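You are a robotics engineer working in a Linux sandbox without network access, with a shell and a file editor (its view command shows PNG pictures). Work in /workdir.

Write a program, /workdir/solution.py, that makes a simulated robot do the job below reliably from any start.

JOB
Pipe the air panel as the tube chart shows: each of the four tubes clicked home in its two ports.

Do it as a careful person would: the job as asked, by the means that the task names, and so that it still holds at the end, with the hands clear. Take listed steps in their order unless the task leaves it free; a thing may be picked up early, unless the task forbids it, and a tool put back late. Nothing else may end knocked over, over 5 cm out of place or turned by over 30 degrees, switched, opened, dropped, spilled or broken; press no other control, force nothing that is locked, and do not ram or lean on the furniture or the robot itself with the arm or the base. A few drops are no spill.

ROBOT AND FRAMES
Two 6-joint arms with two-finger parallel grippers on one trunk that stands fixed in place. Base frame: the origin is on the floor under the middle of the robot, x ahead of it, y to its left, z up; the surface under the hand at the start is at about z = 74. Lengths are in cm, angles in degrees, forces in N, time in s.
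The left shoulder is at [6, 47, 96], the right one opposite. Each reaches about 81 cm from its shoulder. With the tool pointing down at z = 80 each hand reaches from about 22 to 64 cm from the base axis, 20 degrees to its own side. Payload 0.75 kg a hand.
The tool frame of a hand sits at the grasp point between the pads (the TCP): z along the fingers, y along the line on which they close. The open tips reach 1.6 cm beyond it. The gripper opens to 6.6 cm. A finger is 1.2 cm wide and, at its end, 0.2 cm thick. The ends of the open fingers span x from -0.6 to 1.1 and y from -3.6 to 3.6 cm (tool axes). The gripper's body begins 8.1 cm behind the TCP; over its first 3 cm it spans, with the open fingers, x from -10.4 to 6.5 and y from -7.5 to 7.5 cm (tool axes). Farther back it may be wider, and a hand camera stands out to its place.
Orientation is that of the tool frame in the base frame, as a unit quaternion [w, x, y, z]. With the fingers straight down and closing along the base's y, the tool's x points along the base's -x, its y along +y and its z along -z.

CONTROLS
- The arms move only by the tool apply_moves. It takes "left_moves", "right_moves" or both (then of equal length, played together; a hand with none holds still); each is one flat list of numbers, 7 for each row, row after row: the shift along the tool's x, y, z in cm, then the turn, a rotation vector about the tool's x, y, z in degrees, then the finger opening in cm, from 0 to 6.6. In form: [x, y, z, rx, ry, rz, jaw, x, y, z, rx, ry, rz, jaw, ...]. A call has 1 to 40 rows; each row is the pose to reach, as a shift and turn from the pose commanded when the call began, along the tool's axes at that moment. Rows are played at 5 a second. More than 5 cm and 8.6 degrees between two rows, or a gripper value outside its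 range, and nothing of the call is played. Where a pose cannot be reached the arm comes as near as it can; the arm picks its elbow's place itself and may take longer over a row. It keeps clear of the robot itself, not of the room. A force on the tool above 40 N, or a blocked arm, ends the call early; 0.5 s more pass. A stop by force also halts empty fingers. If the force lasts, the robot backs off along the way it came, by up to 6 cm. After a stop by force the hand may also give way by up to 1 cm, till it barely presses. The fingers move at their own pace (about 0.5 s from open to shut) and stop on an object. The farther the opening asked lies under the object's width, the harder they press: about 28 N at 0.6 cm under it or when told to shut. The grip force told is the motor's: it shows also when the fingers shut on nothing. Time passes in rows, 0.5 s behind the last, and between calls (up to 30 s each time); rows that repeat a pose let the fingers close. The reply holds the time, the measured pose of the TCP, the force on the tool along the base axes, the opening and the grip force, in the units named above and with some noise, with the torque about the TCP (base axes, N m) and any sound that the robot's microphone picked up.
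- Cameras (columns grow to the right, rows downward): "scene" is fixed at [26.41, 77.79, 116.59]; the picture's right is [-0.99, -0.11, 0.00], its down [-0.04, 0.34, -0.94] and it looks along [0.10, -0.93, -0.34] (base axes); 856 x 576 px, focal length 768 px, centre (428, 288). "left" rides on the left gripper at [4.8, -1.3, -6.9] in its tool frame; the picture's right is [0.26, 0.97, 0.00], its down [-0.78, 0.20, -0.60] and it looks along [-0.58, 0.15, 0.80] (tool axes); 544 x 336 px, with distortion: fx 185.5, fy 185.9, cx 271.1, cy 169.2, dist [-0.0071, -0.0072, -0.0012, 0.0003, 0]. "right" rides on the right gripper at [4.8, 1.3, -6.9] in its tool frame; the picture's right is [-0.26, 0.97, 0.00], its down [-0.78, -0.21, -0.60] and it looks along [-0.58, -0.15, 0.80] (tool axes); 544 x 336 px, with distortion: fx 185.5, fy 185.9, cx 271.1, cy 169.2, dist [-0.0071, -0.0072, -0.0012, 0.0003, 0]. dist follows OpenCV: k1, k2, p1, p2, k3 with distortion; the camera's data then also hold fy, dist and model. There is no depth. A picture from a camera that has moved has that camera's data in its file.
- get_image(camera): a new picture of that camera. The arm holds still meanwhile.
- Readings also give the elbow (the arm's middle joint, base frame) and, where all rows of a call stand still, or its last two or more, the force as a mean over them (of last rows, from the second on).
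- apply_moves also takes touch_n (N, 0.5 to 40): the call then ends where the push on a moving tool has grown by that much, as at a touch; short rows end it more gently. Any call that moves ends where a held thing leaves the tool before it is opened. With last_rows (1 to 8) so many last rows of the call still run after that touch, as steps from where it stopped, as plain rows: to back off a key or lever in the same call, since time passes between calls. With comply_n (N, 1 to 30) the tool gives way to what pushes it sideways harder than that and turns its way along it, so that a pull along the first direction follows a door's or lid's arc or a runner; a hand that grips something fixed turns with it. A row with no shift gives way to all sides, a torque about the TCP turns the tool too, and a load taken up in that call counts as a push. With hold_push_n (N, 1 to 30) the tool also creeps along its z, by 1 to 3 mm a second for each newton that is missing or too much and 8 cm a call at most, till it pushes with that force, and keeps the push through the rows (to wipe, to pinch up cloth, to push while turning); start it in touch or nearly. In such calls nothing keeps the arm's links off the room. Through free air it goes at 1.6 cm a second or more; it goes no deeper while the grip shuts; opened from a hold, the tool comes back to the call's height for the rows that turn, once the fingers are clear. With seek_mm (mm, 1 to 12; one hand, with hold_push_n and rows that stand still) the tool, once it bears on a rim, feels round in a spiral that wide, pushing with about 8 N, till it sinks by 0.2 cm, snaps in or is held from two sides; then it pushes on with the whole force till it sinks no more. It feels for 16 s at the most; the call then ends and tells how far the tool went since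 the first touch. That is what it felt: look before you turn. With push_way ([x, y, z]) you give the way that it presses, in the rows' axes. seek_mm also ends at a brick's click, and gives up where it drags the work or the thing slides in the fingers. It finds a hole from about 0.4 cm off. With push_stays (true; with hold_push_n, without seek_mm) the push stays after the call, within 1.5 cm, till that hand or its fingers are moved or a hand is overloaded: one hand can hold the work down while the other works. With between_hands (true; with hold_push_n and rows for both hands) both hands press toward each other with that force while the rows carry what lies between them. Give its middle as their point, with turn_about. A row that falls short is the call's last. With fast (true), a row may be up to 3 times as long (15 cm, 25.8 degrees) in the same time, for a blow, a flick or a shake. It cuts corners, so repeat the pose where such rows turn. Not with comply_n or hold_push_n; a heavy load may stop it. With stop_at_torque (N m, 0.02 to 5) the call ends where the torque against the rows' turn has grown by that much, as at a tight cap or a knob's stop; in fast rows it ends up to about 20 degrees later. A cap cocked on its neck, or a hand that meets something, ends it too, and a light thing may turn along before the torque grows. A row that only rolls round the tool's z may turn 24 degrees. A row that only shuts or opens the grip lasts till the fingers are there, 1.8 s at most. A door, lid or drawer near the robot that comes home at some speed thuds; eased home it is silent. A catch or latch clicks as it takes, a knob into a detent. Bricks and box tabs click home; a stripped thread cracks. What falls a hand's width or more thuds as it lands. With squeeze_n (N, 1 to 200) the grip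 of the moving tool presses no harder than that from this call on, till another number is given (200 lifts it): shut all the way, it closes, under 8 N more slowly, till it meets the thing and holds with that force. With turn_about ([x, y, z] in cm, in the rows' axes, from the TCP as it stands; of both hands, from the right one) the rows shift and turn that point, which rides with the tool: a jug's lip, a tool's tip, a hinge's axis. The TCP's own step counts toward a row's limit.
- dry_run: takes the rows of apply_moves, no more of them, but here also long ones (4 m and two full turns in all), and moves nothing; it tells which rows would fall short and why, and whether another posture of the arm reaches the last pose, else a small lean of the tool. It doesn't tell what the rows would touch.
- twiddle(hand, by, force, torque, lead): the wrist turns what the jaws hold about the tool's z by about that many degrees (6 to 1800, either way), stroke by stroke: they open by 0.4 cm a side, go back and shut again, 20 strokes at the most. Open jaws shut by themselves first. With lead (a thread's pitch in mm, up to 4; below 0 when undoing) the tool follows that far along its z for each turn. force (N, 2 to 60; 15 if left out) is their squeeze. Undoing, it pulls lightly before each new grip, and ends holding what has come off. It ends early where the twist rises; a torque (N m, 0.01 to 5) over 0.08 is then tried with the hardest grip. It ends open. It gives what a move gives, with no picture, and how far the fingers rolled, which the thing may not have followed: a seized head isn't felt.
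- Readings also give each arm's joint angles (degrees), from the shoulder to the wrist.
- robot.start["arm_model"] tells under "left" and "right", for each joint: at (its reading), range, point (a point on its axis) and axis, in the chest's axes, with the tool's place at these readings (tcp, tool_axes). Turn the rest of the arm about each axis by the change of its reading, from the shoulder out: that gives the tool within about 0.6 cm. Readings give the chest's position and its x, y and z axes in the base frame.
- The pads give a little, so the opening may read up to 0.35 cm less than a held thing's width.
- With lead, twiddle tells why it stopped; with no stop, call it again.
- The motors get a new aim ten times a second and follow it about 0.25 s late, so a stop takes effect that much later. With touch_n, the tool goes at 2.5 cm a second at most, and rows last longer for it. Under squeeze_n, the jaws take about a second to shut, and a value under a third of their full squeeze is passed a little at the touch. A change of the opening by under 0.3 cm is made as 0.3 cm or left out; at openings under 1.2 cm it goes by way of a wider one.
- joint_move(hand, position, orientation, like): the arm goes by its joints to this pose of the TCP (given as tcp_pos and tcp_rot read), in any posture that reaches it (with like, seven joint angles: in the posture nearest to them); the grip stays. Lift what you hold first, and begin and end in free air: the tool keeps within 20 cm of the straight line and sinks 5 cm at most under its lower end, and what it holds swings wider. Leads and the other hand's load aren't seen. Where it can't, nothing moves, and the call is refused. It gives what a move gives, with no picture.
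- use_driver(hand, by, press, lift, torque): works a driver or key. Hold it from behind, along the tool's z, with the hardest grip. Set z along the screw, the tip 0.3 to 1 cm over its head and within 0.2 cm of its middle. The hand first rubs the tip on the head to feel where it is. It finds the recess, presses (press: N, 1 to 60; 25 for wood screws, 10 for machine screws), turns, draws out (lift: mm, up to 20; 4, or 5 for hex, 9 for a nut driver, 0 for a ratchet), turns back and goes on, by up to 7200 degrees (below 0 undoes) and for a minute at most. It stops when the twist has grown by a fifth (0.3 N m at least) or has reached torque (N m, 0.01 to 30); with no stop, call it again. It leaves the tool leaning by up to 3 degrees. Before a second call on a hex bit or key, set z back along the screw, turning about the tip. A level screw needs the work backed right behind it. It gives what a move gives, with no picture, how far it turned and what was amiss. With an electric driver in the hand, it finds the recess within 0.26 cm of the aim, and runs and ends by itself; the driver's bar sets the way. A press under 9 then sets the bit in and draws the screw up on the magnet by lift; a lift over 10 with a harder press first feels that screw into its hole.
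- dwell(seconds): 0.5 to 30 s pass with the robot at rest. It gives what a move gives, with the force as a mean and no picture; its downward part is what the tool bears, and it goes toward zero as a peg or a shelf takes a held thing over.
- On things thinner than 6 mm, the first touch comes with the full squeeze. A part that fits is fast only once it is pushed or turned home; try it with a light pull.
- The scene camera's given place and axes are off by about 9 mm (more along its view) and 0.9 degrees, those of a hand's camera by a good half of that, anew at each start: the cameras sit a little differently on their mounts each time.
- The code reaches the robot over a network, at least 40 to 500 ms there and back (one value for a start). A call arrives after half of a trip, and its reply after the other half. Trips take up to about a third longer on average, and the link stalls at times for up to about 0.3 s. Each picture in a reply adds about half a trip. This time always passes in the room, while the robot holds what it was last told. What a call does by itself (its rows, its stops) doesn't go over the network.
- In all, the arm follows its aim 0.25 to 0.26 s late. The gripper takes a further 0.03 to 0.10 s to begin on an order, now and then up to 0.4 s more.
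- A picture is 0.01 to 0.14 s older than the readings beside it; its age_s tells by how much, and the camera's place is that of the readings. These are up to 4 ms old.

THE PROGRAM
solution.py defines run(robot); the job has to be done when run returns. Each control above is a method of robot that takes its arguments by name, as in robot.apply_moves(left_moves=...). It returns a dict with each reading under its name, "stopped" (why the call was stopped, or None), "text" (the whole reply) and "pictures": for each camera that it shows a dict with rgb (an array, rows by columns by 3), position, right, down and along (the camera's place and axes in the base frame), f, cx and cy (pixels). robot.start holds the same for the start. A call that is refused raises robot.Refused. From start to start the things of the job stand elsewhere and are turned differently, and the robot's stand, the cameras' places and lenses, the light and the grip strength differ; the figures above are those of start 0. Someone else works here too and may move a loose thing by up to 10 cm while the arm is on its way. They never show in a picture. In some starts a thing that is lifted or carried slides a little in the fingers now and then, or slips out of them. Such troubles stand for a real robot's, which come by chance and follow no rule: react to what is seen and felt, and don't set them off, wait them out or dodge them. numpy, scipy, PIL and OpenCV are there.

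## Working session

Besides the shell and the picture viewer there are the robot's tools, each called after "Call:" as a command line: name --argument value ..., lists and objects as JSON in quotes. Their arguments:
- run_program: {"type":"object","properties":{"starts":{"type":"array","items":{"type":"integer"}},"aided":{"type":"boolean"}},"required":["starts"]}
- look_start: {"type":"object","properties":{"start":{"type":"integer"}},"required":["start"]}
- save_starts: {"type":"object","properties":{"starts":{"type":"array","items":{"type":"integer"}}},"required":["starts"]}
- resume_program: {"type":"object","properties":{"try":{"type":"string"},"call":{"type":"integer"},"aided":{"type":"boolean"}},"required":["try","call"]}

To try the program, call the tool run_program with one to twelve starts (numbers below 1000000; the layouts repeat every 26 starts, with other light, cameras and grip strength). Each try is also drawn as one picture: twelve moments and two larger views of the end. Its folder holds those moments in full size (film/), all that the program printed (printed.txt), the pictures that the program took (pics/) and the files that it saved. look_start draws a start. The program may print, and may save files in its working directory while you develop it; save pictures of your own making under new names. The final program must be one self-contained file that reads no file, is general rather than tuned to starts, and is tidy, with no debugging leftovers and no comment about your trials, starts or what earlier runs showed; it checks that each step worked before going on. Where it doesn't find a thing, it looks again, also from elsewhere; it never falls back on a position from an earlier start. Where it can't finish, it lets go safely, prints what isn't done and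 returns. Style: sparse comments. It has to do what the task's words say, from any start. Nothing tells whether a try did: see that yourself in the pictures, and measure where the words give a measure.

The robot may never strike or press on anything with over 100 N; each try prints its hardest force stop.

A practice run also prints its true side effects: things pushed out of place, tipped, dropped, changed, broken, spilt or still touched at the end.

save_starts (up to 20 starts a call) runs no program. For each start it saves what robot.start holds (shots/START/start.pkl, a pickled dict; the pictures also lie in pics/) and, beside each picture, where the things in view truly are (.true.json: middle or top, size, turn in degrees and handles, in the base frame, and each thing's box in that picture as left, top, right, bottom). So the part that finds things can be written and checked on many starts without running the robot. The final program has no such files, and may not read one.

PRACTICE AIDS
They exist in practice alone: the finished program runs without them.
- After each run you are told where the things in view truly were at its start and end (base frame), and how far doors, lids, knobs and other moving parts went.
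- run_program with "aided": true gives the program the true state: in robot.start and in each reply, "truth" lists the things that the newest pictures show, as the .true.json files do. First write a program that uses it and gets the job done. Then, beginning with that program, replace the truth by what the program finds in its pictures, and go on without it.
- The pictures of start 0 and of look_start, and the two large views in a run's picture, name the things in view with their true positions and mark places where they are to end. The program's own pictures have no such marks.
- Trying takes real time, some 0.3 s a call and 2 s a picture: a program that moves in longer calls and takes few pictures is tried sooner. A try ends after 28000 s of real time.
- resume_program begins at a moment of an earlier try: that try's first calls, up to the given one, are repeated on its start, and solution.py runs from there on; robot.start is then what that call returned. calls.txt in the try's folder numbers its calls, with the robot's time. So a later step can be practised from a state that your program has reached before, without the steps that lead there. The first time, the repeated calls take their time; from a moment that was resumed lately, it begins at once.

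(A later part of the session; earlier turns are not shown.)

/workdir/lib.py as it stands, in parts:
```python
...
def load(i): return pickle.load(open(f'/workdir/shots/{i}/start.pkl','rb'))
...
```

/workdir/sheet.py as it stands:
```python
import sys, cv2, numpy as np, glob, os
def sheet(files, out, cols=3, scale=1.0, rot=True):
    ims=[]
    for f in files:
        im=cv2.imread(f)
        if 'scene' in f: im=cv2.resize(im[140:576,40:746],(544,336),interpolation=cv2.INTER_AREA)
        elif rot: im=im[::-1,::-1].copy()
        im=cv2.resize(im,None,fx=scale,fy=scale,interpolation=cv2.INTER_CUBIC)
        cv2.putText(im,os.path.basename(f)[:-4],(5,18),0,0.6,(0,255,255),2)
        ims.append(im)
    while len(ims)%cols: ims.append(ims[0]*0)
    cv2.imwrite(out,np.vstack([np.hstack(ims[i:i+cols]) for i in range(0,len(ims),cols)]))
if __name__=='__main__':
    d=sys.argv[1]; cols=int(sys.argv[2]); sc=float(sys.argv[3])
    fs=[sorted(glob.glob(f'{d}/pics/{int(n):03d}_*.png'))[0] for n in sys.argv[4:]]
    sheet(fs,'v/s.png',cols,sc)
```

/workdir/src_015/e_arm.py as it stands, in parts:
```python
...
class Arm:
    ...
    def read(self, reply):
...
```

View /workdir/runs/016_start3/film.png

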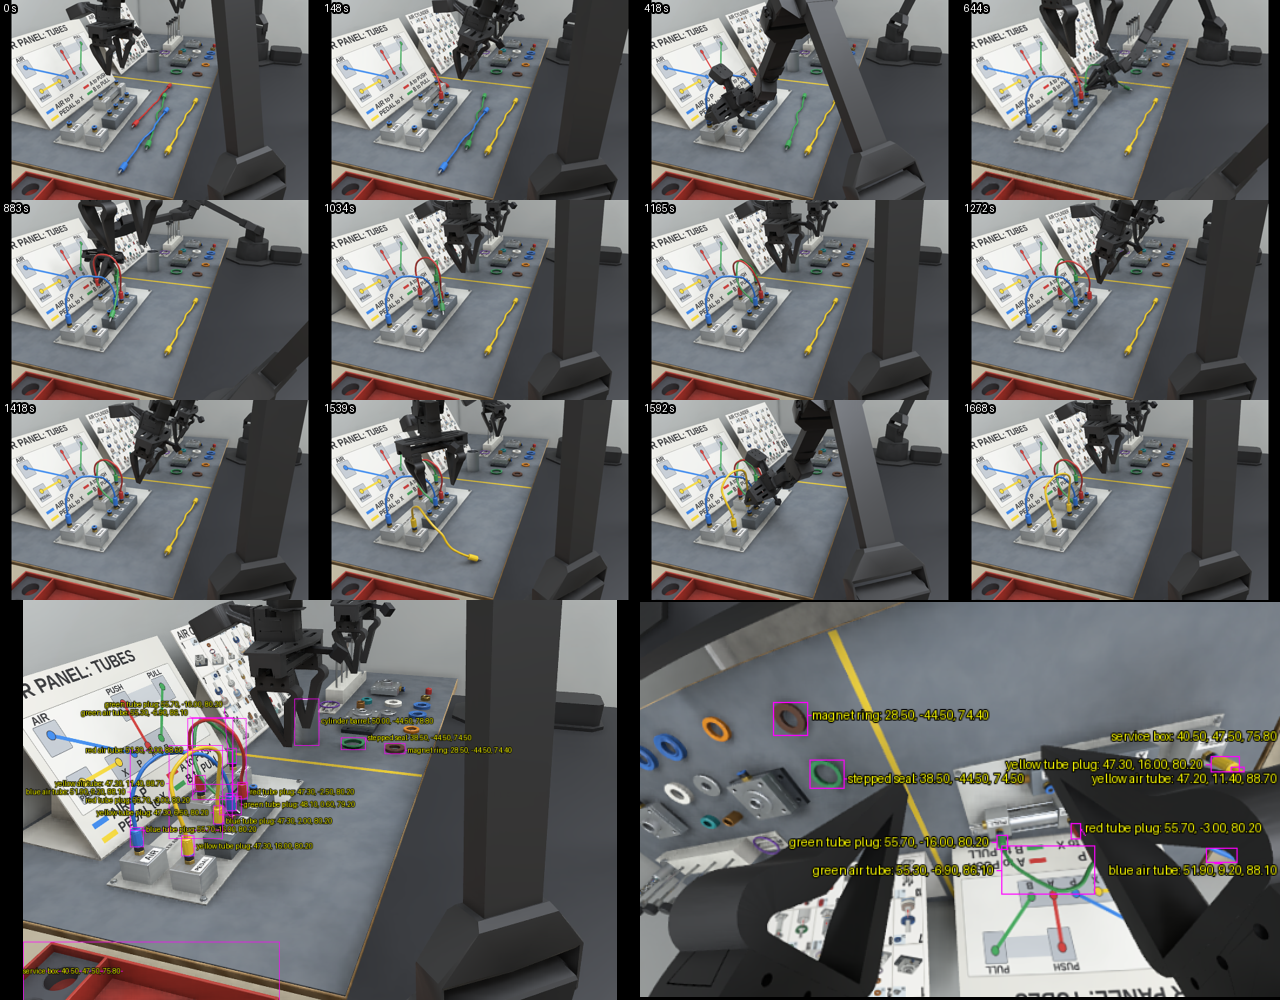

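```bash
cd /workdir && sed -n '1,22p' runs/016_start3/notes.txt | cut -c1-260; grep -n -E '^ *(4[0-9]|5[0-9]|6[0-9]|7[0-3]) p' runs/016_start3/notes.txt | cut -c1-260; python3 - <<'E'
import pickle
L=pickle.load(open('runs/016_start3/log.pkl','rb'))
for i,(n,k,r) in enumerate(L):
    if n=='get_image' and i in range(14,72) or i in range(385,450) and n=='get_image':
        print(i,k['camera'],[(t['name'][:9],t['centre']) for t in r.get('truth',[]) if t['name'].startswith(('red','green')) and 'plug' in t['name']])
E
```

```text
  0 p0   0s init left 214 [0.03 0.10 0.06]
  0 p0   0s init right 144 [0.39 -0.33 0.18]
  0 p0   0s panel [46.35 -0.48 0.00] -0.67 [-0.52 1.66 0.89 0.01 -0.01 0.00]
  0 p0   0s found red ([38.79 3.68 74.76] [0.13 0.99 0.00] 1.68) ([36.03 -27.56 74.76] [-0.05 -1.00 -0.00] 1.06)
  0 p0   0s found green ([31.23 13.36 74.76] [-0.02 1.00 -0.00] 1.61) ([35.28 -17.79 74.76] [0.17 -0.98 -0.00] 1.19)
  0 p0   0s found blue ([34.06 24.14 74.76] [-0.00 1.00 0.00] 2.00) ([31.63 -6.73 74.76] [-0.02 -1.00 0.00] 1.38)
  0 p0   0s found yellow ([22.91 -16.90 74.76] [-0.02 -1.00 -0.00] 0.66) ([24.94 14.22 74.76] [0.10 1.00 0.00] 0.52)
  0 p0   0s prio {'red': 0, 'green': 40, 'blue': 15, 'yellow': 15} {'red': 0, 'green': 40, 'blue': 15, 'yellow': 15} {('green', 'blue'): 1}
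  1 p0   0s ==== pipe right red [38.79 3.68 74.76] 52 [0.00 0.00 -1.00] A 2.26
  1 p0   0s   path [0.30] 10
  3 p0   8s   path [0.99 1.11] 33
  6 p1  16s   look right 156 [-1.19 -0.27 -0.37]
  6 p1  16s   plug [38.77 3.82 74.55] [0.08 1.00 0.00] 0.92 off [-2.03 0.81 3.30] [0.07 1.16 3.36]
  8 p2  20s   look right 157 [0.00 0.05 0.04]
  8 p2  20s   plug [38.77 3.78 74.71] [0.08 1.00 0.00] 0.89 off [-0.01 -0.29 -0.14] [0.43 0.61 0.52]
 10 p2  26s   down [-0.05 -0.03 0.26]
 11 p2  29s   down [0.02 0.05 0.14] [-2.30 -3.20 6.00]
 12 p2  31s   grip 1.35
 14 p3  33s   look right 176 [-0.01 -0.04 -0.01]
 14 p3  33s   held [0.16 -0.04 1.36] 51.11 [67] free [0.16 -0.04 1.36] 51.21 0.80 1.35
 14 p3  33s       est-truth rad/tan/z [0.06 0.06 -0.16] tilt 88.69 90
 14 p3  33s insert A 80 1.12
49: 40 p10  98s     ['heard: snap']
50: 40 p10  98s   press 22 [0.07 -0.04 -0.38] [-1.90 -0.70 21.40] 0.56
51: 43 p11 103s   look right 212 [0.01 0.01 0.03]
52: 43 p11 103s   stands [0.05 0.08 0.01] [0.03 0.03 -1.00] 0.78
53: 44 p11 106s   path [0.84 0.84 0.99 0.99 1.14 1.14] 28
54: 47 p11 114s   path [0.30 0.30] 10
55: 51 p13 118s   look left 115 [-0.06 0.11 0.05]
56: 52 p14 118s   look right 109 [-0.15 0.13 -0.03]
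57: 52 p14 118s   seat A [0.99] [0.99] [0.02 -0.01 0.08] [39, 0, 0]
58: 52 p14 118s found red
59: 52 p14 118s found green ([35.27 -17.69 74.76] [0.20 -0.98 -0.00] 1.95) ([31.24 13.20 74.76] [-0.03 1.00 0.00] 1.91)
60: 52 p14 118s found blue ([31.55 -6.91 74.76] [-0.04 -1.00 -0.00] 2.10) ([34.17 23.97 74.76] [0.03 1.00 -0.00] 1.79)
61: 52 p14 118s found yellow ([22.95 -16.98 74.76] [-0.05 -1.00 -0.00] 1.34) ([24.94 14.19 74.76] [0.14 0.99 -0.00] 1.22)
62: 52 p14 118s prio {'red': 0, 'green': 60, 'blue': 35, 'yellow': 35} {'red': 0, 'green': 60, 'blue': 35, 'yellow': 35} {('green', 'blue'): 1}
63: 53 p14 118s   path [0.30 0.30] 10
64: 55 p14 127s   path [0.30 0.30] 10
65: 59 p16 130s   look left 109 [0.03 -0.05 -0.06]
66: 60 p17 130s   look right 88 [-0.12 -0.02 0.07]
67: 60 p17 130s   seat A [0.96 1.00] [0.96 1.00] [0.02 -0.01 0.10] [37, 0, 23, 0, 0]
68: 60 p17 130s found red
69: 60 p17 130s found green ([35.28 -17.75 74.76] [0.14 -0.99 -0.00] 2.59) ([31.21 13.22 74.76] [-0.03 1.00 -0.00] 2.52)
70: 60 p17 130s found blue ([31.56 -6.77 74.76] [-0.08 -1.00 0.00] 3.44) ([34.16 24.19 74.76] [0.01 1.00 -0.00] 2.47)
71: 60 p17 130s found yellow ([22.94 -16.90 74.76] [-0.05 -1.00 -0.00] 2.61) ([24.84 14.20 74.76] [0.01 1.00 -0.00] 2.28)
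72: 60 p17 130s prio {'red': 0, 'green': 60, 'blue': 35, 'yellow': 35} {'red': 0, 'green': 60, 'blue': 35, 'yellow': 35} {('green', 'blue'): 1}
73: 63 p17 130s   path [0.39 0.39] 13
74: 65 p17 144s   path [0.39 0.39] 13
75: 69 p19 148s   look left 198 [-0.15 -0.09 0.11]
76: 70 p20 148s   look right 171 [0.05 0.05 0.02]
77: 70 p20 148s   seat A [0.98 1.00 1.00 1.00] [0.98 1.00 1.00 1.00] [0.03 -0.00 0.14] [32, 28, 28, 0, 25]
78: 70 p20 148s found red ([52.72 -20.87 76.08] [-0.25 -0.72 -0.64] 0.99)
79: 70 p20 148s found green ([31.20 13.17 74.76] [-0.04 1.00 -0.00] 2.13) ([35.26 -17.69 74.76] [0.22 -0.98 -0.00] 1.98)
80: 70 p20 148s found blue ([31.57 -6.76 74.76] [-0.09 -1.00 0.00] 2.04) ([34.15 24.14 74.76] [0.02 1.00 -0.00] 1.98)
81: 70 p20 148s found yellow ([22.96 -16.91 74.76] [-0.04 -1.00 -0.00] 1.93) ([24.80 14.15 74.76] [0.01 1.00 -0.00] 1.64)
82: 70 p20 148s prio {'red': 0, 'green': 60, 'blue': 35, 'yellow': 35} {'red': 0, 'green': 60, 'blue': 35, 'yellow': 35} {('green', 'blue'): 1}
83: 73 p20 148s ==== pipe left blue [31.57 -6.76 74.76] 52 [0.00 0.00 -1.00] P 38.28
84: 73 p20 148s   path [0.36] 12
14 right [('red tube ', [39.7, 4.6, 77.6]), ('red tube ', [37.2, -27.9, 74.7]), ('green tub', [31.8, 14.1, 74.7]), ('green tub', [36.5, -18.4, 74.7])]
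18 right [('red tube ', [46.9, -2.8, 84.2]), ('red tube ', [52.7, -22.3, 75.4]), ('green tub', [31.8, 14.1, 74.7]), ('green tub', [36.5, -18.4, 74.7])]
19 scene [('red tube ', [46.9, -2.7, 84.2]), ('red tube ', [52.7, -22.3, 75.4]), ('green tub', [31.8, 14.1, 74.7]), ('green tub', [36.5, -18.4, 74.7])]
21 right [('red tube ', [47.0, -2.5, 82.6]), ('red tube ', [52.8, -22.3, 75.4]), ('green tub', [31.8, 14.1, 74.7]), ('green tub', [36.5, -18.4, 74.7])]
22 scene [('red tube ', [47.0, -2.5, 82.7]), ('red tube ', [52.8, -22.3, 75.4]), ('green tub', [31.8, 14.1, 74.7]), ('green tub', [36.5, -18.4, 74.7])]
29 right [('red tube ', [47.3, -2.4, 80.8]), ('red tube ', [53.0, -22.2, 75.2]), ('green tub', [31.8, 14.1, 74.7]), ('green tub', [36.5, -18.4, 74.7])]
30 scene [('red tube ', [47.3, -2.4, 80.8]), ('green tub', [31.8, 14.1, 74.7]), ('green tub', [36.5, -18.4, 74.7])]
34 right [('red tube ', [47.3, -2.5, 80.8]), ('green tub', [31.8, 14.1, 74.7]), ('green tub', [36.5, -18.4, 74.7])]
43 right [('red tube ', [47.3, -2.5, 80.2]), ('green tub', [31.8, 14.1, 74.7]), ('green tub', [36.5, -18.4, 74.7])]
50 scene [('red tube ', [47.3, -2.5, 80.2]), ('red tube ', [53.7, -21.3, 75.5]), ('green tub', [31.8, 14.1, 74.7]), ('green tub', [36.5, -18.4, 74.7])]
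51 left [('red tube ', [47.3, -2.5, 80.2]), ('red tube ', [53.7, -21.3, 75.5]), ('green tub', [31.8, 14.1, 74.7]), ('green tub', [36.5, -18.4, 74.7])]
52 right [('red tube ', [47.3, -2.5, 80.2]), ('red tube ', [53.7, -21.3, 75.5]), ('green tub', [31.8, 14.1, 74.7]), ('green tub', [36.5, -18.4, 74.7])]
58 scene [('red tube ', [47.3, -2.5, 80.2]), ('red tube ', [53.7, -21.3, 75.5]), ('green tub', [31.8, 14.1, 74.7]), ('green tub', [36.5, -18.4, 74.7])]
59 left [('red tube ', [47.3, -2.5, 80.2]), ('red tube ', [53.7, -21.3, 75.5]), ('green tub', [31.8, 14.1, 74.7]), ('green tub', [36.5, -18.4, 74.7])]
60 right [('red tube ', [47.3, -2.5, 80.2]), ('red tube ', [53.7, -21.3, 75.5]), ('green tub', [31.8, 14.1, 74.7]), ('green tub', [36.5, -18.4, 74.7])]
68 scene [('red tube ', [47.3, -2.5, 80.2]), ('red tube ', [53.7, -21.3, 75.5]), ('green tub', [31.8, 14.1, 74.7]), ('green tub', [36.5, -18.4, 74.7])]
69 left [('red tube ', [47.3, -2.5, 80.2]), ('red tube ', [53.7, -21.3, 75.5]), ('green tub', [31.8, 14.1, 74.7]), ('green tub', [36.5, -18.4, 74.7])]
70 right [('red tube ', [47.3, -2.5, 80.2]), ('red tube ', [53.7, -21.3, 75.5]), ('green tub', [31.8, 14.1, 74.7]), ('green tub', [36.5, -18.4, 74.7])]
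385 right [('red tube ', [47.3, -2.5, 80.2]), ('red tube ', [53.9, -23.7, 75.2]), ('green tub', [47.3, -7.0, 80.2]), ('green tub', [55.7, -16.0, 80.2])]
391 scene [('red tube ', [47.3, -2.5, 80.2]), ('red tube ', [53.9, -23.7, 75.2]), ('green tub', [47.3, -7.0, 80.2]), ('green tub', [55.7, -16.0, 80.2])]
392 left [('red tube ', [47.3, -2.5, 80.2]), ('red tube ', [53.9, -23.7, 75.2]), ('green tub', [47.3, -7.0, 80.2]), ('green tub', [55.7, -16.0, 80.2])]
393 right [('red tube ', [47.3, -2.5, 80.2]), ('red tube ', [53.9, -23.7, 75.2]), ('green tub', [47.3, -7.0, 80.2]), ('green tub', [55.7, -16.0, 80.2])]
399 right [('red tube ', [47.3, -2.5, 80.2]), ('red tube ', [53.9, -23.7, 75.2]), ('green tub', [47.3, -7.0, 80.2]), ('green tub', [55.7, -16.0, 80.2])]
401 right [('red tube ', [47.3, -2.5, 80.2]), ('red tube ', [53.9, -23.7, 75.2]), ('green tub', [47.3, -7.0, 80.2]), ('green tub', [55.7, -16.0, 80.2])]
407 right [('red tube ', [47.3, -2.5, 80.2]), ('red tube ', [53.4, -23.9, 77.6]), ('green tub', [47.3, -7.0, 80.2]), ('green tub', [55.7, -16.0, 80.2])]
410 right [('red tube ', [47.3, -2.5, 80.2]), ('red tube ', [56.0, -2.9, 83.9]), ('green tub', [45.7, 8.4, 78.9]), ('green tub', [55.7, -16.0, 80.2])]
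411 scene [('red tube ', [47.3, -2.5, 80.2]), ('red tube ', [56.1, -2.8, 83.9]), ('green tub', [45.7, 8.3, 78.9]), ('green tub', [55.7, -16.0, 80.2])]
413 right [('red tube ', [47.3, -2.5, 80.2]), ('red tube ', [56.1, -3.0, 82.1]), ('green tub', [45.7, 8.4, 78.9]), ('green tub', [55.7, -16.0, 80.2])]
414 scene [('red tube ', [47.3, -2.5, 80.2]), ('red tube ', [56.1, -3.0, 82.2]), ('green tub', [45.7, 8.4, 78.9]), ('green tub', [55.7, -16.0, 80.2])]
423 right [('red tube ', [47.3, -2.5, 80.2]), ('red tube ', [55.7, -2.9, 80.9]), ('green tub', [45.3, 9.2, 78.7]), ('green tub', [55.7, -16.0, 80.2])]
424 scene [('red tube ', [47.3, -2.5, 80.2]), ('red tube ', [55.7, -2.9, 80.9]), ('green tub', [45.3, 9.2, 78.7]), ('green tub', [55.7, -16.0, 80.2])]
428 right [('red tube ', [47.3, -2.5, 80.2]), ('red tube ', [55.7, -3.0, 80.9]), ('green tub', [44.9, 8.5, 78.8]), ('green tub', [55.7, -16.0, 80.2])]
439 right [('red tube ', [47.3, -2.5, 80.2]), ('red tube ', [55.7, -3.0, 80.2]), ('green tub', [44.8, 8.2, 78.9]), ('green tub', [55.7, -16.0, 80.2])]
446 scene [('red tube ', [47.3, -2.5, 80.2]), ('red tube ', [55.7, -3.0, 80.2]), ('green tub', [44.3, 3.2, 78.9]), ('green tub', [55.7, -16.0, 80.2])]
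447 left [('red tube ', [47.3, -2.5, 80.2]), ('red tube ', [55.7, -3.0, 80.2]), ('green tub', [44.3, 3.2, 78.9]), ('green tub', [55.7, -16.0, 80.2])]
448 right [('red tube ', [47.3, -2.5, 80.2]), ('red tube ', [55.7, -3.0, 80.2]), ('green tub', [44.3, 3.2, 78.9]), ('green tub', [55.7, -16.0, 80.2])]
```

```bash
cd /workdir && cat ps.py rp.py lib.py && python3 ps.py 016_start3 3 0.8 12 13 14 15 16 17
```

```text
# ps.py run cols scale p-numbers...  (p numbers as in notes)
import sys,glob
from sheet import sheet
d='runs/'+sys.argv[1]
F=sorted((f for f in glob.glob(f'{d}/pics/*.png') if not f.split('/')[-1].startswith('000_')),key=lambda f:int(f.split('/')[-1].split('_')[0]))
sheet([F[int(n)-1] for n in sys.argv[4:]],'v/s.png',int(sys.argv[2]),float(sys.argv[3]))
from lib import *
import re
class Replay:
    """Plays a logged run back to the job."""
    class Refused(Exception): pass
    class End(BaseException): pass
    def __init__(self, d, upto=10**9):
        self.log=pickle.load(open(f'runs/{d}/log.pkl','rb')); self.start=self.log[0][2]; self.i=0; self.k=0; self.upto=upto
        self.files=sorted((f for f in glob.glob(f'runs/{d}/pics/*.png') if not f.split('/')[-1].startswith('000_')),key=lambda f:int(f.split('/')[-1].split('_')[0]))
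    def __getattr__(self,name):
        def g(**kw):
            self.i+=1
            if self.i>=len(self.log) or self.i>self.upto: raise Replay.End()
            n,k,out=self.log[self.i]
            if n!=name or k.get('camera')!=kw.get('camera'): print('diverged at',self.i,n,name); raise Replay.End()
            if name=='get_image':
                out=dict(out); c=kw['camera']; out['pictures']={c:dict(out['pictures'][c],rgb=cv2.imread(self.files[self.k])[...,::-1].copy())}; self.k+=1
            return out
        return g
import glob, pickle, numpy as np, os
for _f in sorted(glob.glob('/workdir/src/[a-x]_*.py')): exec(compile(open(_f).read(),_f,'exec'))
np.set_printoptions(precision=2,suppress=True,linewidth=170)
def load(i): return pickle.load(open(f'/workdir/shots/{i}/start.pkl','rb'))
def grid(ims,cols,out='v/z.png'):
    ims=list(ims)
    while len(ims)%cols: ims.append(ims[0]*0)
    cv2.imwrite(out,np.vstack([np.hstack(ims[i:i+cols]) for i in range(0,len(ims),cols)]))
def canvas(v,k=2): return cv2.resize(np.clip(v.rgb,0,255).astype(np.uint8)[...,::-1],None,fx=k,fy=k,interpolation=cv2.INTER_CUBIC)
def dots(im,px,k=2,col=(255,0,255),r=0):
    for q in np.reshape(px,(-1,2)):
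        cv2.circle(im,(int(round((q[0]+.5)*k-.5)),int(round((q[1]+.5)*k-.5))),r,col,-1)
```

View /workdir/v/s.png

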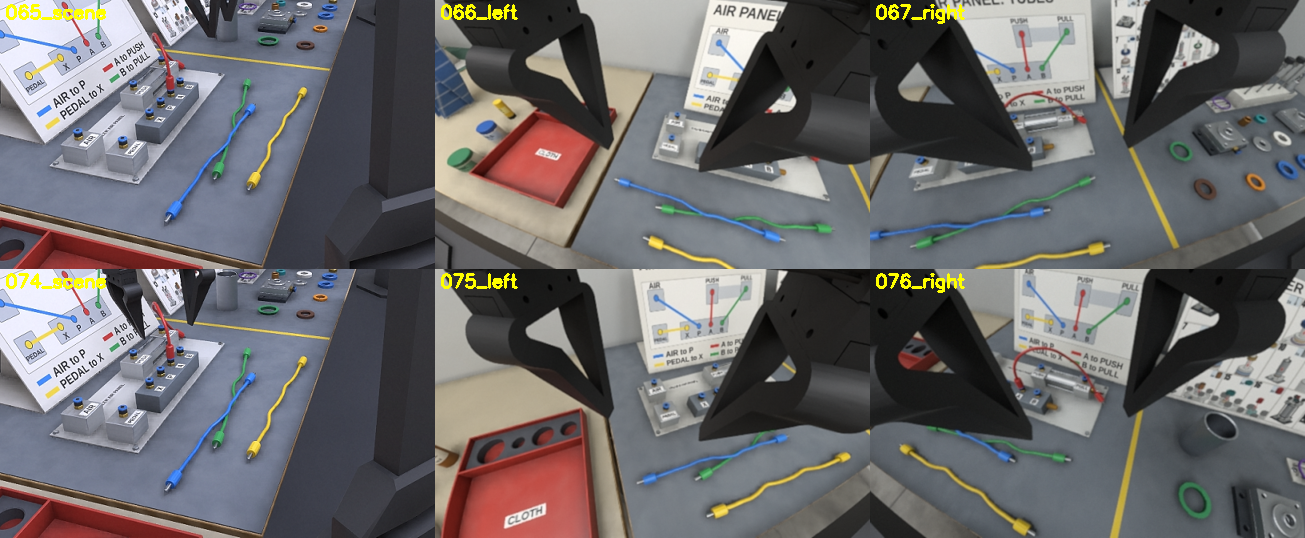

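```bash
cd /workdir && grep -E '^ *(1[4-9]|2[0-3]|39[0-9]|4[0-9][0-9]|50[0-9]) p' runs/016_start3/notes.txt | cut -c1-200
```

```text
 14 p3  33s   look right 176 [-0.01 -0.04 -0.01]
 14 p3  33s   held [0.16 -0.04 1.36] 51.11 [67] free [0.16 -0.04 1.36] 51.21 0.80 1.35
 14 p3  33s       est-truth rad/tan/z [0.06 0.06 -0.16] tilt 88.69 90
 14 p3  33s insert A 80 1.12
 14 p3  33s   path [1.38 1.38 1.44 1.47 1.47 1.47] 46
 18 p4  47s   look right 235 [-0.06 0.03 -0.01]
 19 p5  47s   held [0.24 -0.00 1.18] 51.21 [53, 30] free [0.20 -0.01 1.27] 49.44 0.62 1.35
 19 p5  47s       est-truth rad/tan/z [0.02 0.01 0.01] tilt 1.55 2
 19 p5  47s   tip [-0.46 -0.24 2.59] tilt 1.55 along -0.04 bite 0.61
 21 p6  51s   look right 237 [0.02 0.02 0.01]
 22 p7  51s   held [0.23 0.00 1.19] 52.47 [55, 30] free [0.24 0.01 1.21] 52.77 0.65 1.35
 22 p7  51s       est-truth rad/tan/z [0.05 -0.05 -0.03] tilt 1.73 1
 22 p7  51s   tip [-0.24 -0.07 1.05] tilt 1.73 along -0.05 bite 0.60
 22 p7  51s   spot 0.00 0.00
 23 p7  56s     at [0.06 -0.03 0.25]
392 p107 841s   look left 109 [-0.05 -0.03 -0.06]
393 p108 841s   look right 74 [-0.12 -0.03 -0.03]
393 p108 841s   seat A [0.97 1.00] [0.97 1.00] [0.01 0.01 0.01] [34, 0, 22, 0, 0]
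393 p108 841s   seat P [1.00 1.00] [1.00 1.00] [0.00 -0.00 -0.21] [38, 12, 0, 0, 0]
393 p108 841s   seat AIR [1.00 1.00 1.00] [1.00 1.00 1.00] [-0.02 0.02 -0.22] [41, 22, 0, 22, 0]
393 p108 841s   seat B [1.00 1.00 1.00] [1.00 1.00 1.00] [-0.02 0.02 -0.00] [32, 0, 19, 0, 11]
393 p108 841s   seat PULL [0.84 0.53 0.37] [0.84 0.58 0.41] [0.07 -0.04 -0.14] [14, 0, 9, 0, 8]
393 p108 841s found red ([52.73 -23.42 75.52] [-0.07 -0.85 -0.52] 0.83)
393 p108 841s found yellow ([22.92 -16.94 74.76] [-0.05 -1.00 -0.00] 2.63) ([24.84 14.25 74.76] [0.07 1.00 -0.00] 2.21)
393 p108 841s prio {'red': 0, 'yellow': 35} {'red': 0, 'yellow': 35} {}
394 p108 841s ==== pipe right red [52.73 -23.42 75.52] 52 [0.79 0.27 -0.55] PUSH 14.43
394 p108 841s   path [0.27] 9
396 p108 850s   path [6.99 7.00] 15
399 p109 855s   look right 18 [0.00 0.00 0.00]
399 p109 855s   plug [52.81 -23.42 75.25] [-0.06 -0.86 -0.50] 0.92 off [-1.75 0.36 3.16] [-1.91 -0.13 0.82]
401 p110 859s   look right 0 [0.00 0.00 0.00]
401 p110 859s   plug [52.71 -23.45 75.31] [-0.06 -0.86 -0.50] 0.93 off [-0.03 0.21 -0.15] [-0.10 0.08 0.94]
403 p110 865s   down [-0.41 -0.23 0.34]
404 p110 867s   down [0.01 -0.09 0.15] [-5.90 -3.60 4.70]
405 p110 869s   grip 1.35
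407 p111 872s   look right 0 [0.00 0.00 0.00]
407 p111 872s   held [0.37 -0.02 1.20] 50.88 [77] free [0.37 -0.02 1.20] 50.99 0.87 1.35
407 p111 872s       est-truth rad/tan/z [-0.03 -0.03 -0.18] tilt 59.58 61
407 p111 872s insert PUSH 95 9.73
407 p111 872s   path [16.39 19.82 20.63 26.26 28.20 48.96] 35
409 p111 881s     ['heard: pop']
410 p112 881s   look right 125 [0.21 0.03 0.20]
411 p113 881s   held [0.40 0.00 1.21] 51.19 [49, 24] free [0.39 0.00 1.22] 49.93 0.55 1.35
411 p113 881s       est-truth rad/tan/z [0.08 0.03 0.02] tilt 1.37 4
411 p113 881s   tip [0.32 0.19 2.30] tilt 1.37 along 0.10 bite 0.69
413 p114 886s   look right 123 [-0.00 -0.01 -0.03]
414 p115 886s   held [0.40 0.02 1.18] 51.47 [45, 29] free [0.40 0.02 1.20] 50.60 0.53 1.35
414 p115 886s       est-truth rad/tan/z [0.07 -0.00 -0.01] tilt 0.58 3
414 p115 886s   tip [0.40 0.01 0.57] tilt 0.58 along 0.09 bite 0.71
414 p115 886s   spot 0.00 0.00
415 p115 891s     at [-0.08 -0.02 0.44]
416 p115 893s     at [0.07 0.03 0.42]
417 p115 896s    peck [-0.01 0.05 -0.08] [-6.00 -2.70 3.20]
418 p115 899s     in [-0.01 0.14 -0.31] [-1.60 -0.10 4.60] 0
419 p115 902s     in [-0.00 0.16 -0.41] [-5.40 -2.80 6.30] 0
420 p115 906s     in [0.01 0.15 -0.69] [0.50 -1.60 8.60] 0
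421 p115 908s     in [-0.01 0.14 -0.70] [-5.90 -4.60 7.60] 0
422 p115 911s     in [0.01 0.14 -0.71] [-1.20 -1.50 9.30] 1
423 p116 911s   look right 136 [-0.02 0.05 -0.01]
424 p117 911s   held [0.42 0.01 1.13] 49.94 [44, 25] free [0.41 0.00 1.15] 49.06 0.51 1.35
424 p117 911s       est-truth rad/tan/z [0.11 -0.02 0.02] tilt 1.46 3
424 p117 911s   in [-0.03 0.21 -0.70] 1.46
428 p118 921s   look right 120 [0.01 -0.03 -0.01]
428 p118 921s   stands [0.05 0.09 0.68] [-0.01 -0.05 -1.00] 0.72
428 p118 921s   heel [0.19 -0.19 0.16]
429 p118 924s   heel [0.14 0.12 0.17]
430 p118 927s   heel [-0.14 0.04 0.04]
431 p118 929s   heel [0.01 0.03 -0.04]
434 p118 938s   press 10 [0.05 -0.24 0.32] [4.60 2.30 4.10] 0.56
435 p118 941s   press 17 [-0.00 -0.02 0.04] [1.60 0.60 15.70] 0.56
436 p118 944s     ['heard: snap']
436 p118 944s   press 22 [-0.00 -0.11 -0.38] [5.80 2.20 22.00] 0.56
439 p119 949s   look right 106 [-0.02 0.04 0.03]
439 p119 949s   stands [-0.03 0.05 0.05] [0.02 -0.11 -0.99] 0.83
440 p119 952s   path [2.22 2.95 2.98 5.89 18.64 18.64] 29
443 p119 961s   path [0.30 0.30] 10
447 p121 964s   look left 106 [0.12 -0.00 -0.00]
448 p122 964s   look right 92 [-0.13 0.13 -0.17]
448 p122 964s   seat A [0.01] [0.29] [0.03 0.01 0.09] [17, 0, 0]
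448 p122 964s !!!! trouble gone A
448 p122 964s   seat P [1.00] [1.00] [0.00 0.02 -0.18] [38, 0, 0]
448 p122 964s   seat AIR [1.00 1.00] [1.00 1.00] [-0.04 0.03 -0.21] [41, 22, 0]
448 p122 964s   seat B [0.00 0.00] [0.00 0.15] [0.00 0.00 0.00] [0, 0, 0]
448 p122 964s !!!! trouble gone B
448 p122 964s   seat PULL [1.00 1.00] [1.00 1.00] [-0.00 -0.06 0.17] [12, 0, 19]
448 p122 964s   seat PUSH [1.00 1.00] [1.00 1.00] [-0.01 0.01 0.12] [39, 0, 11]
448 p122 964s found red
448 p122 964s found green
448 p122 964s found yellow ([22.96 -16.93 74.76] [-0.03 -1.00 -0.00] 1.34) ([24.92 14.21 74.76] [0.14 0.99 -0.00] 1.16)
448 p122 964s prio {'red': 0, 'green': 0, 'yellow': 35} {'red': 0, 'green': 0, 'yellow': 35} {}
449 p122 964s ==== again PULL right 65
449 p122 964s   path [0.30] 10
451 p122 973s   path [1.02 1.05] 34
454 p123 981s   look right 113 [-0.03 -0.13 0.16]
456 p124 985s   look right 126 [-0.06 0.02 -0.03]
456 p124 985s   stands [-0.07 -0.18 0.13] [0.04 0.09 -1.00] 0.69
456 p124 985s   heel [0.24 -0.04 -0.44]
457 p124 989s   heel [-0.07 0.06 0.04]
460 p124 997s   press 10 [-0.11 -0.12 -0.24] [3.60 1.90 2.80] 0.56
461 p124 1000s   press 17 [-0.03 0.06 -0.32] [-2.30 -0.80 17.40] 0.56
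462 p124 1004s   press 22 [0.04 0.06 -0.34] [0.40 1.00 23.10] 0.56
463 p124 1007s   press 26 [-0.15 -0.12 -0.33] [2.90 3.40 18.80] 0.56
464 p124 1011s   press 29 [-0.07 0.05 -0.36] [-2.20 -1.00 26.90] 0.56
468 p125 1018s   look right 120 [0.01 -0.02 -0.00]
468 p125 1018s   stands [-0.10 -0.14 0.13] [0.06 0.09 -0.99] 0.68
469 p125 1021s   path [0.90 0.90 1.02 1.05 1.29 1.29] 30
472 p125 1030s   path [0.30 0.30] 10
476 p127 1034s   look left 105 [-0.08 0.07 0.03]
477 p128 1034s   look right 102 [0.19 -0.01 -0.01]
477 p128 1034s   seat P [1.00] [1.00] [-0.00 0.02 -0.19] [38, 0, 0]
477 p128 1034s   seat AIR [1.00 1.00] [1.00 1.00] [-0.05 0.04 -0.20] [41, 21, 0]
477 p128 1034s   seat PULL [1.00 1.00] [1.00 1.00] [-0.01 0.02 0.16] [14, 0, 21]
477 p128 1034s   seat PUSH [1.00] [1.00] [-0.00 -0.01 0.11] [39, 0, 0]
477 p128 1034s found red
477 p128 1034s found green ([43.68 2.60 79.70] [-0.50 0.86 -0.03] 0.42)
477 p128 1034s found yellow ([22.94 -16.94 74.76] [-0.04 -1.00 0.00] 1.33) ([24.94 14.17 74.76] [0.13 0.99 -0.00] 1.20)
477 p128 1034s prio {'red': 0, 'green': 0, 'yellow': 35} {'red': 0, 'green': 0, 'yellow': 35} {}
478 p128 1034s ==== again PUSH right 15
478 p128 1034s   path [0.30] 10
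480 p128 1042s   path [2.90 2.93] 22
483 p129 1047s   look right 145 [0.00 0.02 -0.13]
485 p130 1052s   look right 69 [-0.06 0.04 0.08]
485 p130 1052s   stands [-0.20 -0.05 0.14] [0.15 0.03 -0.99] 0.77
485 p130 1052s   heel [-0.01 -0.00 -0.50]
488 p130 1061s   press 10 [-0.05 -0.01 -0.37] [0.10 1.40 11.60] 0.56
489 p130 1064s   press 17 [0.04 0.07 -0.40] [-1.10 0.40 17.80] 0.56
490 p130 1067s   press 22 [-0.14 -0.09 -0.40] [2.90 2.90 15.20] 0.59
491 p130 1071s   press 26 [-0.00 0.01 -0.42] [-2.70 -2.40 24.80] 0.56
492 p130 1074s   press 29 [-0.04 0.03 -0.45] [-1.00 -1.00 31.50] 0.56
492 p130 1074s !!!! trouble row 1 steps farther than a row can; nothing moved
494 p130 1078s     ['stops so far: 1, the hardest at 59 N', 'stopped in row 5 (right hand): the force on the tool passed its limit at 59 N (the readings are from after the stop); the commanded pose is
494 p130 1078s !!!! trouble withdraw stopped in row 5 (right hand): the force on the tool passed its limit at 59 N (the readings are from after the stop); the commanded pose is now the measured one
494 p130 1078s   path [2.93 3.10 5.73 5.76 6.76 6.79] 18
496 p130 1083s     ['stops so far: 1, the hardest at 59 N']
497 p130 1085s     ['stops so far: 1, the hardest at 59 N']
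498 p130 1086s restate ['stops so far: 1, the hardest at 59 N'] [-0.06 0.05 -0.44]
498 p130 1086s   path [0.30 0.30] 10
500 p130 1089s     ['stops so far: 1, the hardest at 59 N']
502 p132 1089s   look left 106 [-0.00 -0.02 -0.01]
503 p133 1089s   look right 99 [0.01 -0.02 -0.11]
503 p133 1089s   seat P [1.00] [1.00] [0.00 0.02 -0.21] [30, 0, 0]
503 p133 1089s   seat AIR [1.00 1.00] [1.00 1.00] [-0.04 0.04 -0.20] [41, 22, 0]
503 p133 1089s   seat PULL [0.00 1.00] [0.71 1.00] [0.01 -0.01 -0.00] [12, 0, 18]
503 p133 1089s   seat PUSH [0.64 0.97] [0.71 0.97] [0.02 0.01 0.13] [22, 0, 12]
503 p133 1089s found red ([51.67 -13.65 74.97] [-0.45 0.89 -0.08] 0.54)
503 p133 1089s found green
503 p133 1089s found yellow ([22.91 -16.89 74.76] [-0.01 -1.00 0.00] 1.33) ([24.98 14.18 74.76] [0.14 0.99 0.00] 1.19)
503 p133 1089s prio {'red': 0, 'green': 0, 'yellow': 35} {'red': 0, 'green': 0, 'yellow': 35} {}
504 p133 1089s ==== again PUSH right 70
504 p133 1089s   path [0.30] 10
506 p133 1098s     ['stops so far: 1, the hardest at 59 N']
506 p133 1098s   path [28.15 30.10] 32
508 p133 1106s     ['stops so far: 1, the hardest at 59 N']
509 p134 1106s   look right 142 [0.03 0.12 0.31]
```

```bash
cd /workdir && cat > tails.py <<'E'
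import pickle,glob,re,sys,numpy as np
rows=[]
for d in sorted(glob.glob('runs/01[3-9]_start*')+glob.glob('runs/02*_start*')):
    try: N=open(d+'/notes.txt').read().split('\n'); L=pickle.load(open(d+'/log.pkl','rb'))
    except Exception: continue
    if not L[0][2].get('truth'): continue
    def plugs(i,col,step):
        for j in range(i,len(L) if step>0 else -1,step):
            if abs(j-i)>22: break
            T=[np.array(t['centre']) for t in L[j][2].get('truth') or [] if t['name']==col+' tube plug'] if L[j][0] in('get_image','start') else []
            if len(T)==2: return T
    cur=None; done=set()
    for n in N:
        m=re.match(r' *(\d+) p\d+ +\d+s ==== pipe (\w+) (\w+) \[(.*?)\] (\d+) \[.*?\] (\w+)',n)
        if m: cur=dict(i=int(m[1]),arm=m[2],col=m[3],c=np.array(m[4].split(),float),port=m[6]); continue
        m=re.match(r' *(\d+) p\d+ +\d+s insert (\w+) (-?\d+)',n)
        if m and cur: cur['az']=int(m[3]); cur['j']=int(m[1])
        m=re.match(r' *(\d+) p\d+ +\d+s .*heard: snap',n)
        if m and cur and 'az' in cur:
            if cur['col'] not in done:
                done.add(cur['col'])
                a=plugs(cur['j'],cur['col'],-1); b=plugs(int(m[1])+4,cur['col'],1)
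                if a and b:
                    a.sort(key=lambda p:np.linalg.norm(p[:2]-cur['c'][:2])); b.sort(key=lambda p:-p[2])
                    br=lambda v:np.degrees(np.arctan2(-v[1],-v[0]))
                    rows.append((d[5:],cur['arm'][0],cur['col'],cur['port'],cur['az'],round(br(a[1]-a[0])),round(br(a[1]-b[0])),round(np.linalg.norm((a[1]-b[0])[:2])),round(br(b[1]-b[0])),round(np.linalg.norm((b[1]-b[0])[:2])),b[1][2]))
            cur=None
print('run arm col port az | tail from plug, tail from port, dist -> after, dist, z   (0 = straight in front, + = to the right)')
for r in sorted(rows,key=lambda r:(r[3],r[5]>0,r[4])): print('%-12s %s %-6s %-5s az%4d | %4d %4d %3d -> %4d %3d %.1f'%r, '  swing %d'%(r[8]-r[6]))
E
python3 tails.py
```

```text
run arm col port az | tail from plug, tail from port, dist -> after, dist, z   (0 = straight in front, + = to the right)
016_start21  r red    A     az -30 |  -94  -46  15 ->  -48  15 74.9   swing -2
015_start6   r red    A     az  25 |  -90  -52  11 ->  -64  17 74.9   swing -12
016_start5   r red    A     az  25 |  -92  -49  12 ->  -62  17 74.9   swing -13
016_start8   l red    A     az  30 |  -94  -74  18 ->  -76  21 75.6   swing -2
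015_start14  l red    A     az -30 |   97   42  11 ->   64  17 74.9   swing 22
016_start14  l red    A     az -30 |   97   42  11 ->   61  17 74.9   swing 19
016_start7   l red    A     az -15 |   93   48  13 ->   61  17 74.9   swing 13
016_start0   r red    A     az  15 |   90   65  22 ->   68  20 75.1   swing 3
015_start0   r red    A     az  20 |   90   65  22 ->   72  22 75.2   swing 7
016_start19  l red    A     az  20 |   86   57  23 ->   63  22 74.9   swing 6
015_start1   l red    A     az  35 |   88   46  11 ->   65  12 74.9   swing 19
016_start10  r red    A     az  65 |   90   64  17 ->   77  18 75.3   swing 13
016_start2   r red    A     az  75 |   76   46  22 ->   78  17 75.3   swing 32
015_start2   r red    A     az  80 |   75   45  23 ->   57  16 74.8   swing 12
016_start3   r red    A     az  80 |   86   68  27 ->  109  20 75.5   swing 41
015_start14  r green  B     az -25 |  -85  -42  27 ->  -63  19 75.6   swing -21
016_start14  r green  B     az -25 |  -85  -42  27 ->  -57  20 75.3   swing -15
016_start19  r green  B     az  20 |  -74  -22  23 ->  -22  22 75.3   swing 0
015_start8   r green  B     az  30 | -140 -124  12 -> -122  14 76.1   swing 2
015_start2   r green  B     az  65 | -147 -118  16 -> -109  16 76.1   swing 9
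016_start10  r green  B     az  65 |  -98  -63  33 ->  -66  22 75.1   swing -3
015_start6   l green  B     az -25 |   87   18  11 ->   41  14 74.9   swing 23
016_start21  r green  B     az -25 |   84   41  13 ->   65  18 74.9   swing 24
016_start0   r green  B     az  20 |   87   33  26 ->   54  21 75.2   swing 21
015_start1   l green  B     az  25 |   94   46  25 ->   56  20 75.3   swing 10
016_start5   l green  B     az  25 |   90   26  21 ->   40  18 75.5   swing 14
016_start8   l green  B     az  25 |   84   46  24 ->   58  21 75.0   swing 12
016_start3   r green  B     az  30 |   98   46  16 ->   58  20 75.2   swing 12
016_start2   r green  B     az  70 |   95   29  19 ->   74  17 74.9   swing 45
016_start7   r green  B     az  80 |   91   27  19 ->   57  15 75.4   swing 30
016_start14  r blue   P     az -30 |  -81  -52  28 ->  -61  21 75.2   swing -9
015_start14  r blue   P     az -25 | -147  -69  13 ->  -66  13 74.9   swing 3
016_start21  r blue   P     az -25 |  -94  -51  19 ->  -55  21 75.2   swing -4
015_start0   r blue   P     az  20 |  -87   -4  14 ->  -28  16 74.9   swing -24
016_start0   r blue   P     az  20 |  -86   -5  14 ->  -28  16 74.9   swing -23
016_start10  r blue   P     az  20 |  -91  -21  14 ->  -37  17 74.9   swing -16
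016_start3   l blue   P     az  20 |  -94  -61  26 ->  -64  22 75.0   swing -3
016_start2   r blue   P     az  25 |  -91  -45  28 ->  -41  23 75.2   swing 4
016_start5   l blue   P     az  25 |  -87  -18  16 ->  -40  19 75.0   swing -22
016_start7   r blue   P     az  25 |  -86  -33  13 ->  -46  16 74.9   swing -13
015_start1   l blue   P     az  30 | -140  -63  20 ->  -71  19 75.2   swing -8
015_start6   l blue   P     az -75 |   88   59  32 ->   59  20 75.4   swing 0
016_start19  l blue   P     az  20 |   93   32  18 ->   41  19 75.5   swing 9
015_start2   r blue   P     az  30 |  176  153  17 ->  142  16 75.4   swing -11
016_start8   l blue   P     az  30 |   92   45  17 ->   59  19 75.5   swing 14
015_start8   l blue   P     az  35 |   92   44  17 ->   49  18 74.9   swing 5
016_start5   l yellow PEDAL az  35 |  -88  -43  13 ->  -74  15 74.6   swing -31
016_start3   l yellow PEDAL az  40 |  -93    3  22 ->  -10  20 75.2   swing -13
015_start1   l yellow PEDAL az  45 |  -89   48  13 ->  -47  11 74.9   swing -95
016_start21  l yellow PEDAL az -70 |   80   50  35 ->   52  19 74.9   swing 2
015_start6   l yellow PEDAL az -60 |   92   52  32 ->   55  19 75.0   swing 3
015_start0   l yellow PEDAL az  25 |   74   50  35 ->   58  20 75.2   swing 8
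016_start0   l yellow PEDAL az  25 |   75   50  35 ->   58  20 75.1   swing 8
016_start19  l yellow PEDAL az  25 |   71   51  33 ->   66  21 75.3   swing 15
015_start2   l yellow PEDAL az  35 |   85   61  32 ->   70  20 75.3   swing 9
016_start10  r yellow PEDAL az  35 |   87   56  44 ->   62  22 75.0   swing 6
016_start2   l yellow PEDAL az  35 |   86   61  32 ->   73  21 75.3   swing 12
015_start8   l yellow PEDAL az  40 |   82   48  34 ->   73  19 75.5   swing 25
016_start8   l yellow PEDAL az  40 |   83   48  33 ->   61  18 75.1   swing 13
015_start8   l red    PUSH  az  20 |  141  -24   4 ->  -24   5 75.5   swing 0
016_start14  r yellow X     az -20 |  -89    2  24 ->  -58  17 75.1   swing -60
015_start14  r yellow X     az -15 |  -89    2  24 ->  -18  20 74.9   swing -20
016_start7   r yellow X     az  25 |  -83    5  23 ->  -14  20 75.1   swing -19
```

```bash
cd /workdir && for s in 5 14 19 10; do echo "--- $s"; grep -E '====|!!!!|snap|insert|lay|hoist|restate|stopped' runs/016_start$s/notes.txt | cut -c1-150; done
```

```text
--- 5
  2 p0   0s ==== pipe right red [38.35 -15.39 74.76] 52 [0.00 0.00 -1.00] A 2.35
 14 p3  23s insert A 25 0.79
 43 p10  84s     ['heard: snap']
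 56 p14  99s ==== pipe left red [40.38 22.07 75.04] 52 [0.37 -0.20 -0.91] PUSH 4.54
 68 p17 118s insert PUSH -70 3.79
 97 p24 176s     ['heard: snap']
110 p28 192s ==== pipe left yellow [21.64 1.28 74.76] 52 [0.00 0.00 -1.00] None 4.59
123 p31 217s   hoist 1
125 p32 221s lay 1.36 [38.80 3.73 76.19] [-0.00 -1.00 0.00]
140 p36 243s ==== pipe left green [28.57 25.56 74.76] 52 [0.00 0.00 -1.00] B 2.23
152 p39 270s insert B 25 1.30
178 p46 325s     ['heard: snap']
191 p50 339s ==== pipe right green [33.98 -9.12 75.98] 52 [0.61 -0.14 -0.78] PULL 1.87
204 p53 360s insert PULL 70 0.99
231 p60 415s     ['heard: snap']
244 p64 431s ==== pipe left blue [33.39 -14.99 74.76] 52 [0.00 0.00 -1.00] P 2.50
256 p67 455s insert P 25 1.07
288 p74 524s     ['heard: snap']
301 p78 540s ==== pipe left blue [33.01 24.29 75.31] 52 [0.34 0.07 -0.94] AIR 3.65
314 p81 561s insert AIR -55 3.21
340 p88 616s     ['heard: snap']
353 p92 633s ==== pipe left yellow [39.26 2.84 74.76] 52 [0.00 0.00 -1.00] PEDAL 1.32
366 p95 660s insert PEDAL 35 0.38
392 p102 711s     ['heard: snap']
405 p106 726s ==== pipe left yellow [43.47 40.32 74.76] 68 [0.00 0.00 -1.00] X 4.42
418 p109 749s insert X 25 2.27
435 p116 778s !!!! trouble the plug does not stand in the port
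454 p122 801s ==== pipe left yellow [40.93 12.43 76.42] 52 [0.67 -0.29 -0.69] X 3.64
468 p126 826s insert X 30 9.01
472 p128 832s !!!! trouble the plug left the fingers
483 p131 842s ==== pipe left yellow [38.69 9.05 75.56] 76 [0.48 0.08 -0.87] X 3.85
495 p134 861s insert X 25 2.22
524 p141 920s     ['heard: snap']
--- 14
  3 p0   0s ==== pipe left red [34.51 11.96 74.95] 52 [-0.00 -0.22 -0.97] A 2.39
 15 p3  27s insert A -30 1.74
 47 p10 106s     ['heard: snap']
 60 p14 122s ==== pipe right red [39.86 -26.72 75.13] 52 [0.38 0.19 -0.90] PUSH 4.30
 73 p17 147s insert PUSH 70 3.55
105 p24 221s     ['heard: snap']
118 p28 240s ==== pipe right blue [35.51 -17.33 74.76] 52 [0.00 0.00 -1.00] P 1.74
131 p31 273s insert P -30 0.70
157 p38 331s     ['heard: snap']
170 p42 348s ==== pipe left blue [37.23 10.14 75.60] 52 [0.49 -0.16 -0.86] AIR 1.33
182 p45 370s insert AIR -70 0.98
208 p52 429s     ['heard: snap']
221 p56 447s ==== pipe right green [29.86 -30.23 74.76] 52 [0.00 0.00 -1.00] B 2.26
233 p59 477s insert B -25 1.51
258 p66 532s     ['heard: snap']
271 p70 548s ==== pipe right green [36.50 -0.01 75.65] 68 [0.49 -0.16 -0.86] PULL 4.57
283 p73 571s insert PULL 60 3.30
358 p93 741s !!!! trouble the stem did not go in
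358 p93 741s lay 4.97 [40.52 -34.53 76.32] [-0.38 -0.93 -0.00]
375 p97 767s ==== pipe right green [39.87 -34.60 75.10] 52 [-0.05 0.18 -0.98] PULL 3.78
387 p100 793s insert PULL 60 3.27
420 p107 869s     ['heard: snap']
435 p111 887s ==== pipe right yellow [23.27 -36.13 74.76] 68 [-0.26 -0.00 -0.97] X 6.32
447 p114 914s insert X -20 2.14
475 p121 978s     ['heard: snap']
488 p125 996s ==== pipe left yellow [38.21 11.28 75.38] 60 [0.44 -0.01 -0.90] PEDAL 1.41
500 p128 1018s insert PEDAL -25 0.62
529 p135 1085s     ['heard: snap']
--- 19
  1 p0   0s ==== pipe left blue [31.94 25.54 74.76] 52 [0.00 0.00 -1.00] None 8.81
 14 p3  26s   hoist 0
 16 p4  30s lay 5.68 [40.10 -1.09 76.10] [-0.01 -1.00 -0.00]
 32 p8  60s ==== pipe left blue [40.05 -2.14 75.08] 65 [0.32 0.14 -0.94] None -0.61
 45 p11  83s   hoist 1
 47 p12  86s lay 5.59 [31.12 -1.21 76.19] [0.01 -1.00 -0.00]
 62 p16 107s ==== pipe left red [36.82 15.01 74.76] 52 [0.00 0.00 -1.00] A 3.83
 74 p19 133s insert A 20 0.85
103 p26 194s     ['heard: snap']
116 p30 210s ==== pipe right red [37.73 -16.48 75.14] 52 [0.24 0.07 -0.97] PUSH 2.12
128 p33 230s insert PUSH 70 1.46
158 p40 294s     ['heard: snap']
171 p44 309s ==== pipe left blue [29.32 29.32 74.76] 52 [0.00 0.00 -1.00] P 1.77
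183 p47 336s insert P 20 0.86
207 p54 381s     ['stopped in row 5 (left hand): the held thing left the tool; the commanded pose is now the measured one']
207 p54 381s !!!! trouble stopped in row 5 (left hand): the held thing left the tool; the commanded pose is now the measured one
213 p54 391s restate [] [-0.21 0.06 -0.38]
219 p57 394s ==== again P left 20
232 p59 422s     ['heard: snap']
245 p63 438s ==== pipe left blue [33.28 -5.55 76.03] 60 [0.65 -0.21 -0.73] AIR 4.09
257 p66 458s insert AIR -5 2.96
285 p71 519s     ['heard: snap']
298 p75 534s ==== pipe right green [33.86 -23.92 74.76] 60 [0.00 0.00 -1.00] B 1.92
310 p78 560s insert B 20 0.41
337 p85 616s     ['heard: snap']
350 p89 631s ==== pipe right green [27.30 6.24 75.58] 60 [0.51 0.21 -0.83] PULL 2.01
362 p92 650s insert PULL 65 0.86
390 p99 710s     ['heard: snap']
403 p103 728s ==== pipe left yellow [36.34 25.33 74.76] 52 [0.00 0.00 -1.00] PEDAL 1.11
415 p106 754s insert PEDAL 25 0.31
440 p111 809s     ['heard: snap']
453 p115 824s ==== pipe left yellow [39.12 2.10 75.68] 68 [0.58 0.14 -0.80] X 3.23
465 p118 843s insert X 20 1.86
493 p125 898s     ['heard: snap']
--- 10
  1 p0   0s ==== pipe right red [39.49 4.09 74.76] 60 [0.00 0.00 -1.00] A 2.12
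 13 p3  24s insert A 65 0.84
 44 p10  90s     ['heard: snap']
 57 p14 107s ==== pipe right red [43.24 -29.98 75.69] 52 [0.48 0.18 -0.86] PUSH 1.39
 69 p17 127s insert PUSH 70 1.04
 96 p24 179s     ['stopped in row 7 (right hand): the held thing left the tool; the commanded pose is now the measured one']
 96 p24 179s !!!! trouble stopped in row 7 (right hand): the held thing left the tool; the commanded pose is now the measured one
102 p24 190s restate [] [-0.09 -0.04 -0.31]
108 p27 192s ==== again PUSH right 70
122 p29 227s     ['heard: snap']
135 p33 244s ==== pipe right green [27.77 -18.57 74.76] 52 [0.00 0.00 -1.00] B 1.93
147 p36 268s insert B 65 0.87
173 p43 323s     ['heard: snap']
186 p47 340s ==== pipe right green [38.88 3.15 75.64] 52 [0.53 -0.07 -0.84] PULL 1.81
198 p50 361s insert PULL 45 0.58
227 p57 421s     ['heard: snap']
240 p61 438s ==== pipe right blue [32.50 -34.07 74.76] 60 [0.00 0.00 -1.00] P 2.52
252 p64 461s insert P 20 1.95
280 p71 522s     ['heard: snap']
293 p75 538s ==== pipe left blue [34.64 2.97 75.02] 52 [0.38 -0.11 -0.92] AIR 3.89
305 p78 558s insert AIR -10 2.99
332 p85 610s     ['heard: snap']
345 p89 623s ==== pipe right yellow [24.44 1.68 74.76] 68 [-0.26 0.01 -0.97] PEDAL 4.80
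358 p92 648s insert PEDAL 35 1.00
383 p99 698s     ['heard: snap']
396 p103 714s ==== pipe right yellow [37.16 -12.84 75.33] 68 [0.48 0.05 -0.88] X 3.75
408 p106 734s insert X 25 2.32
436 p113 791s     ['heard: snap']
```

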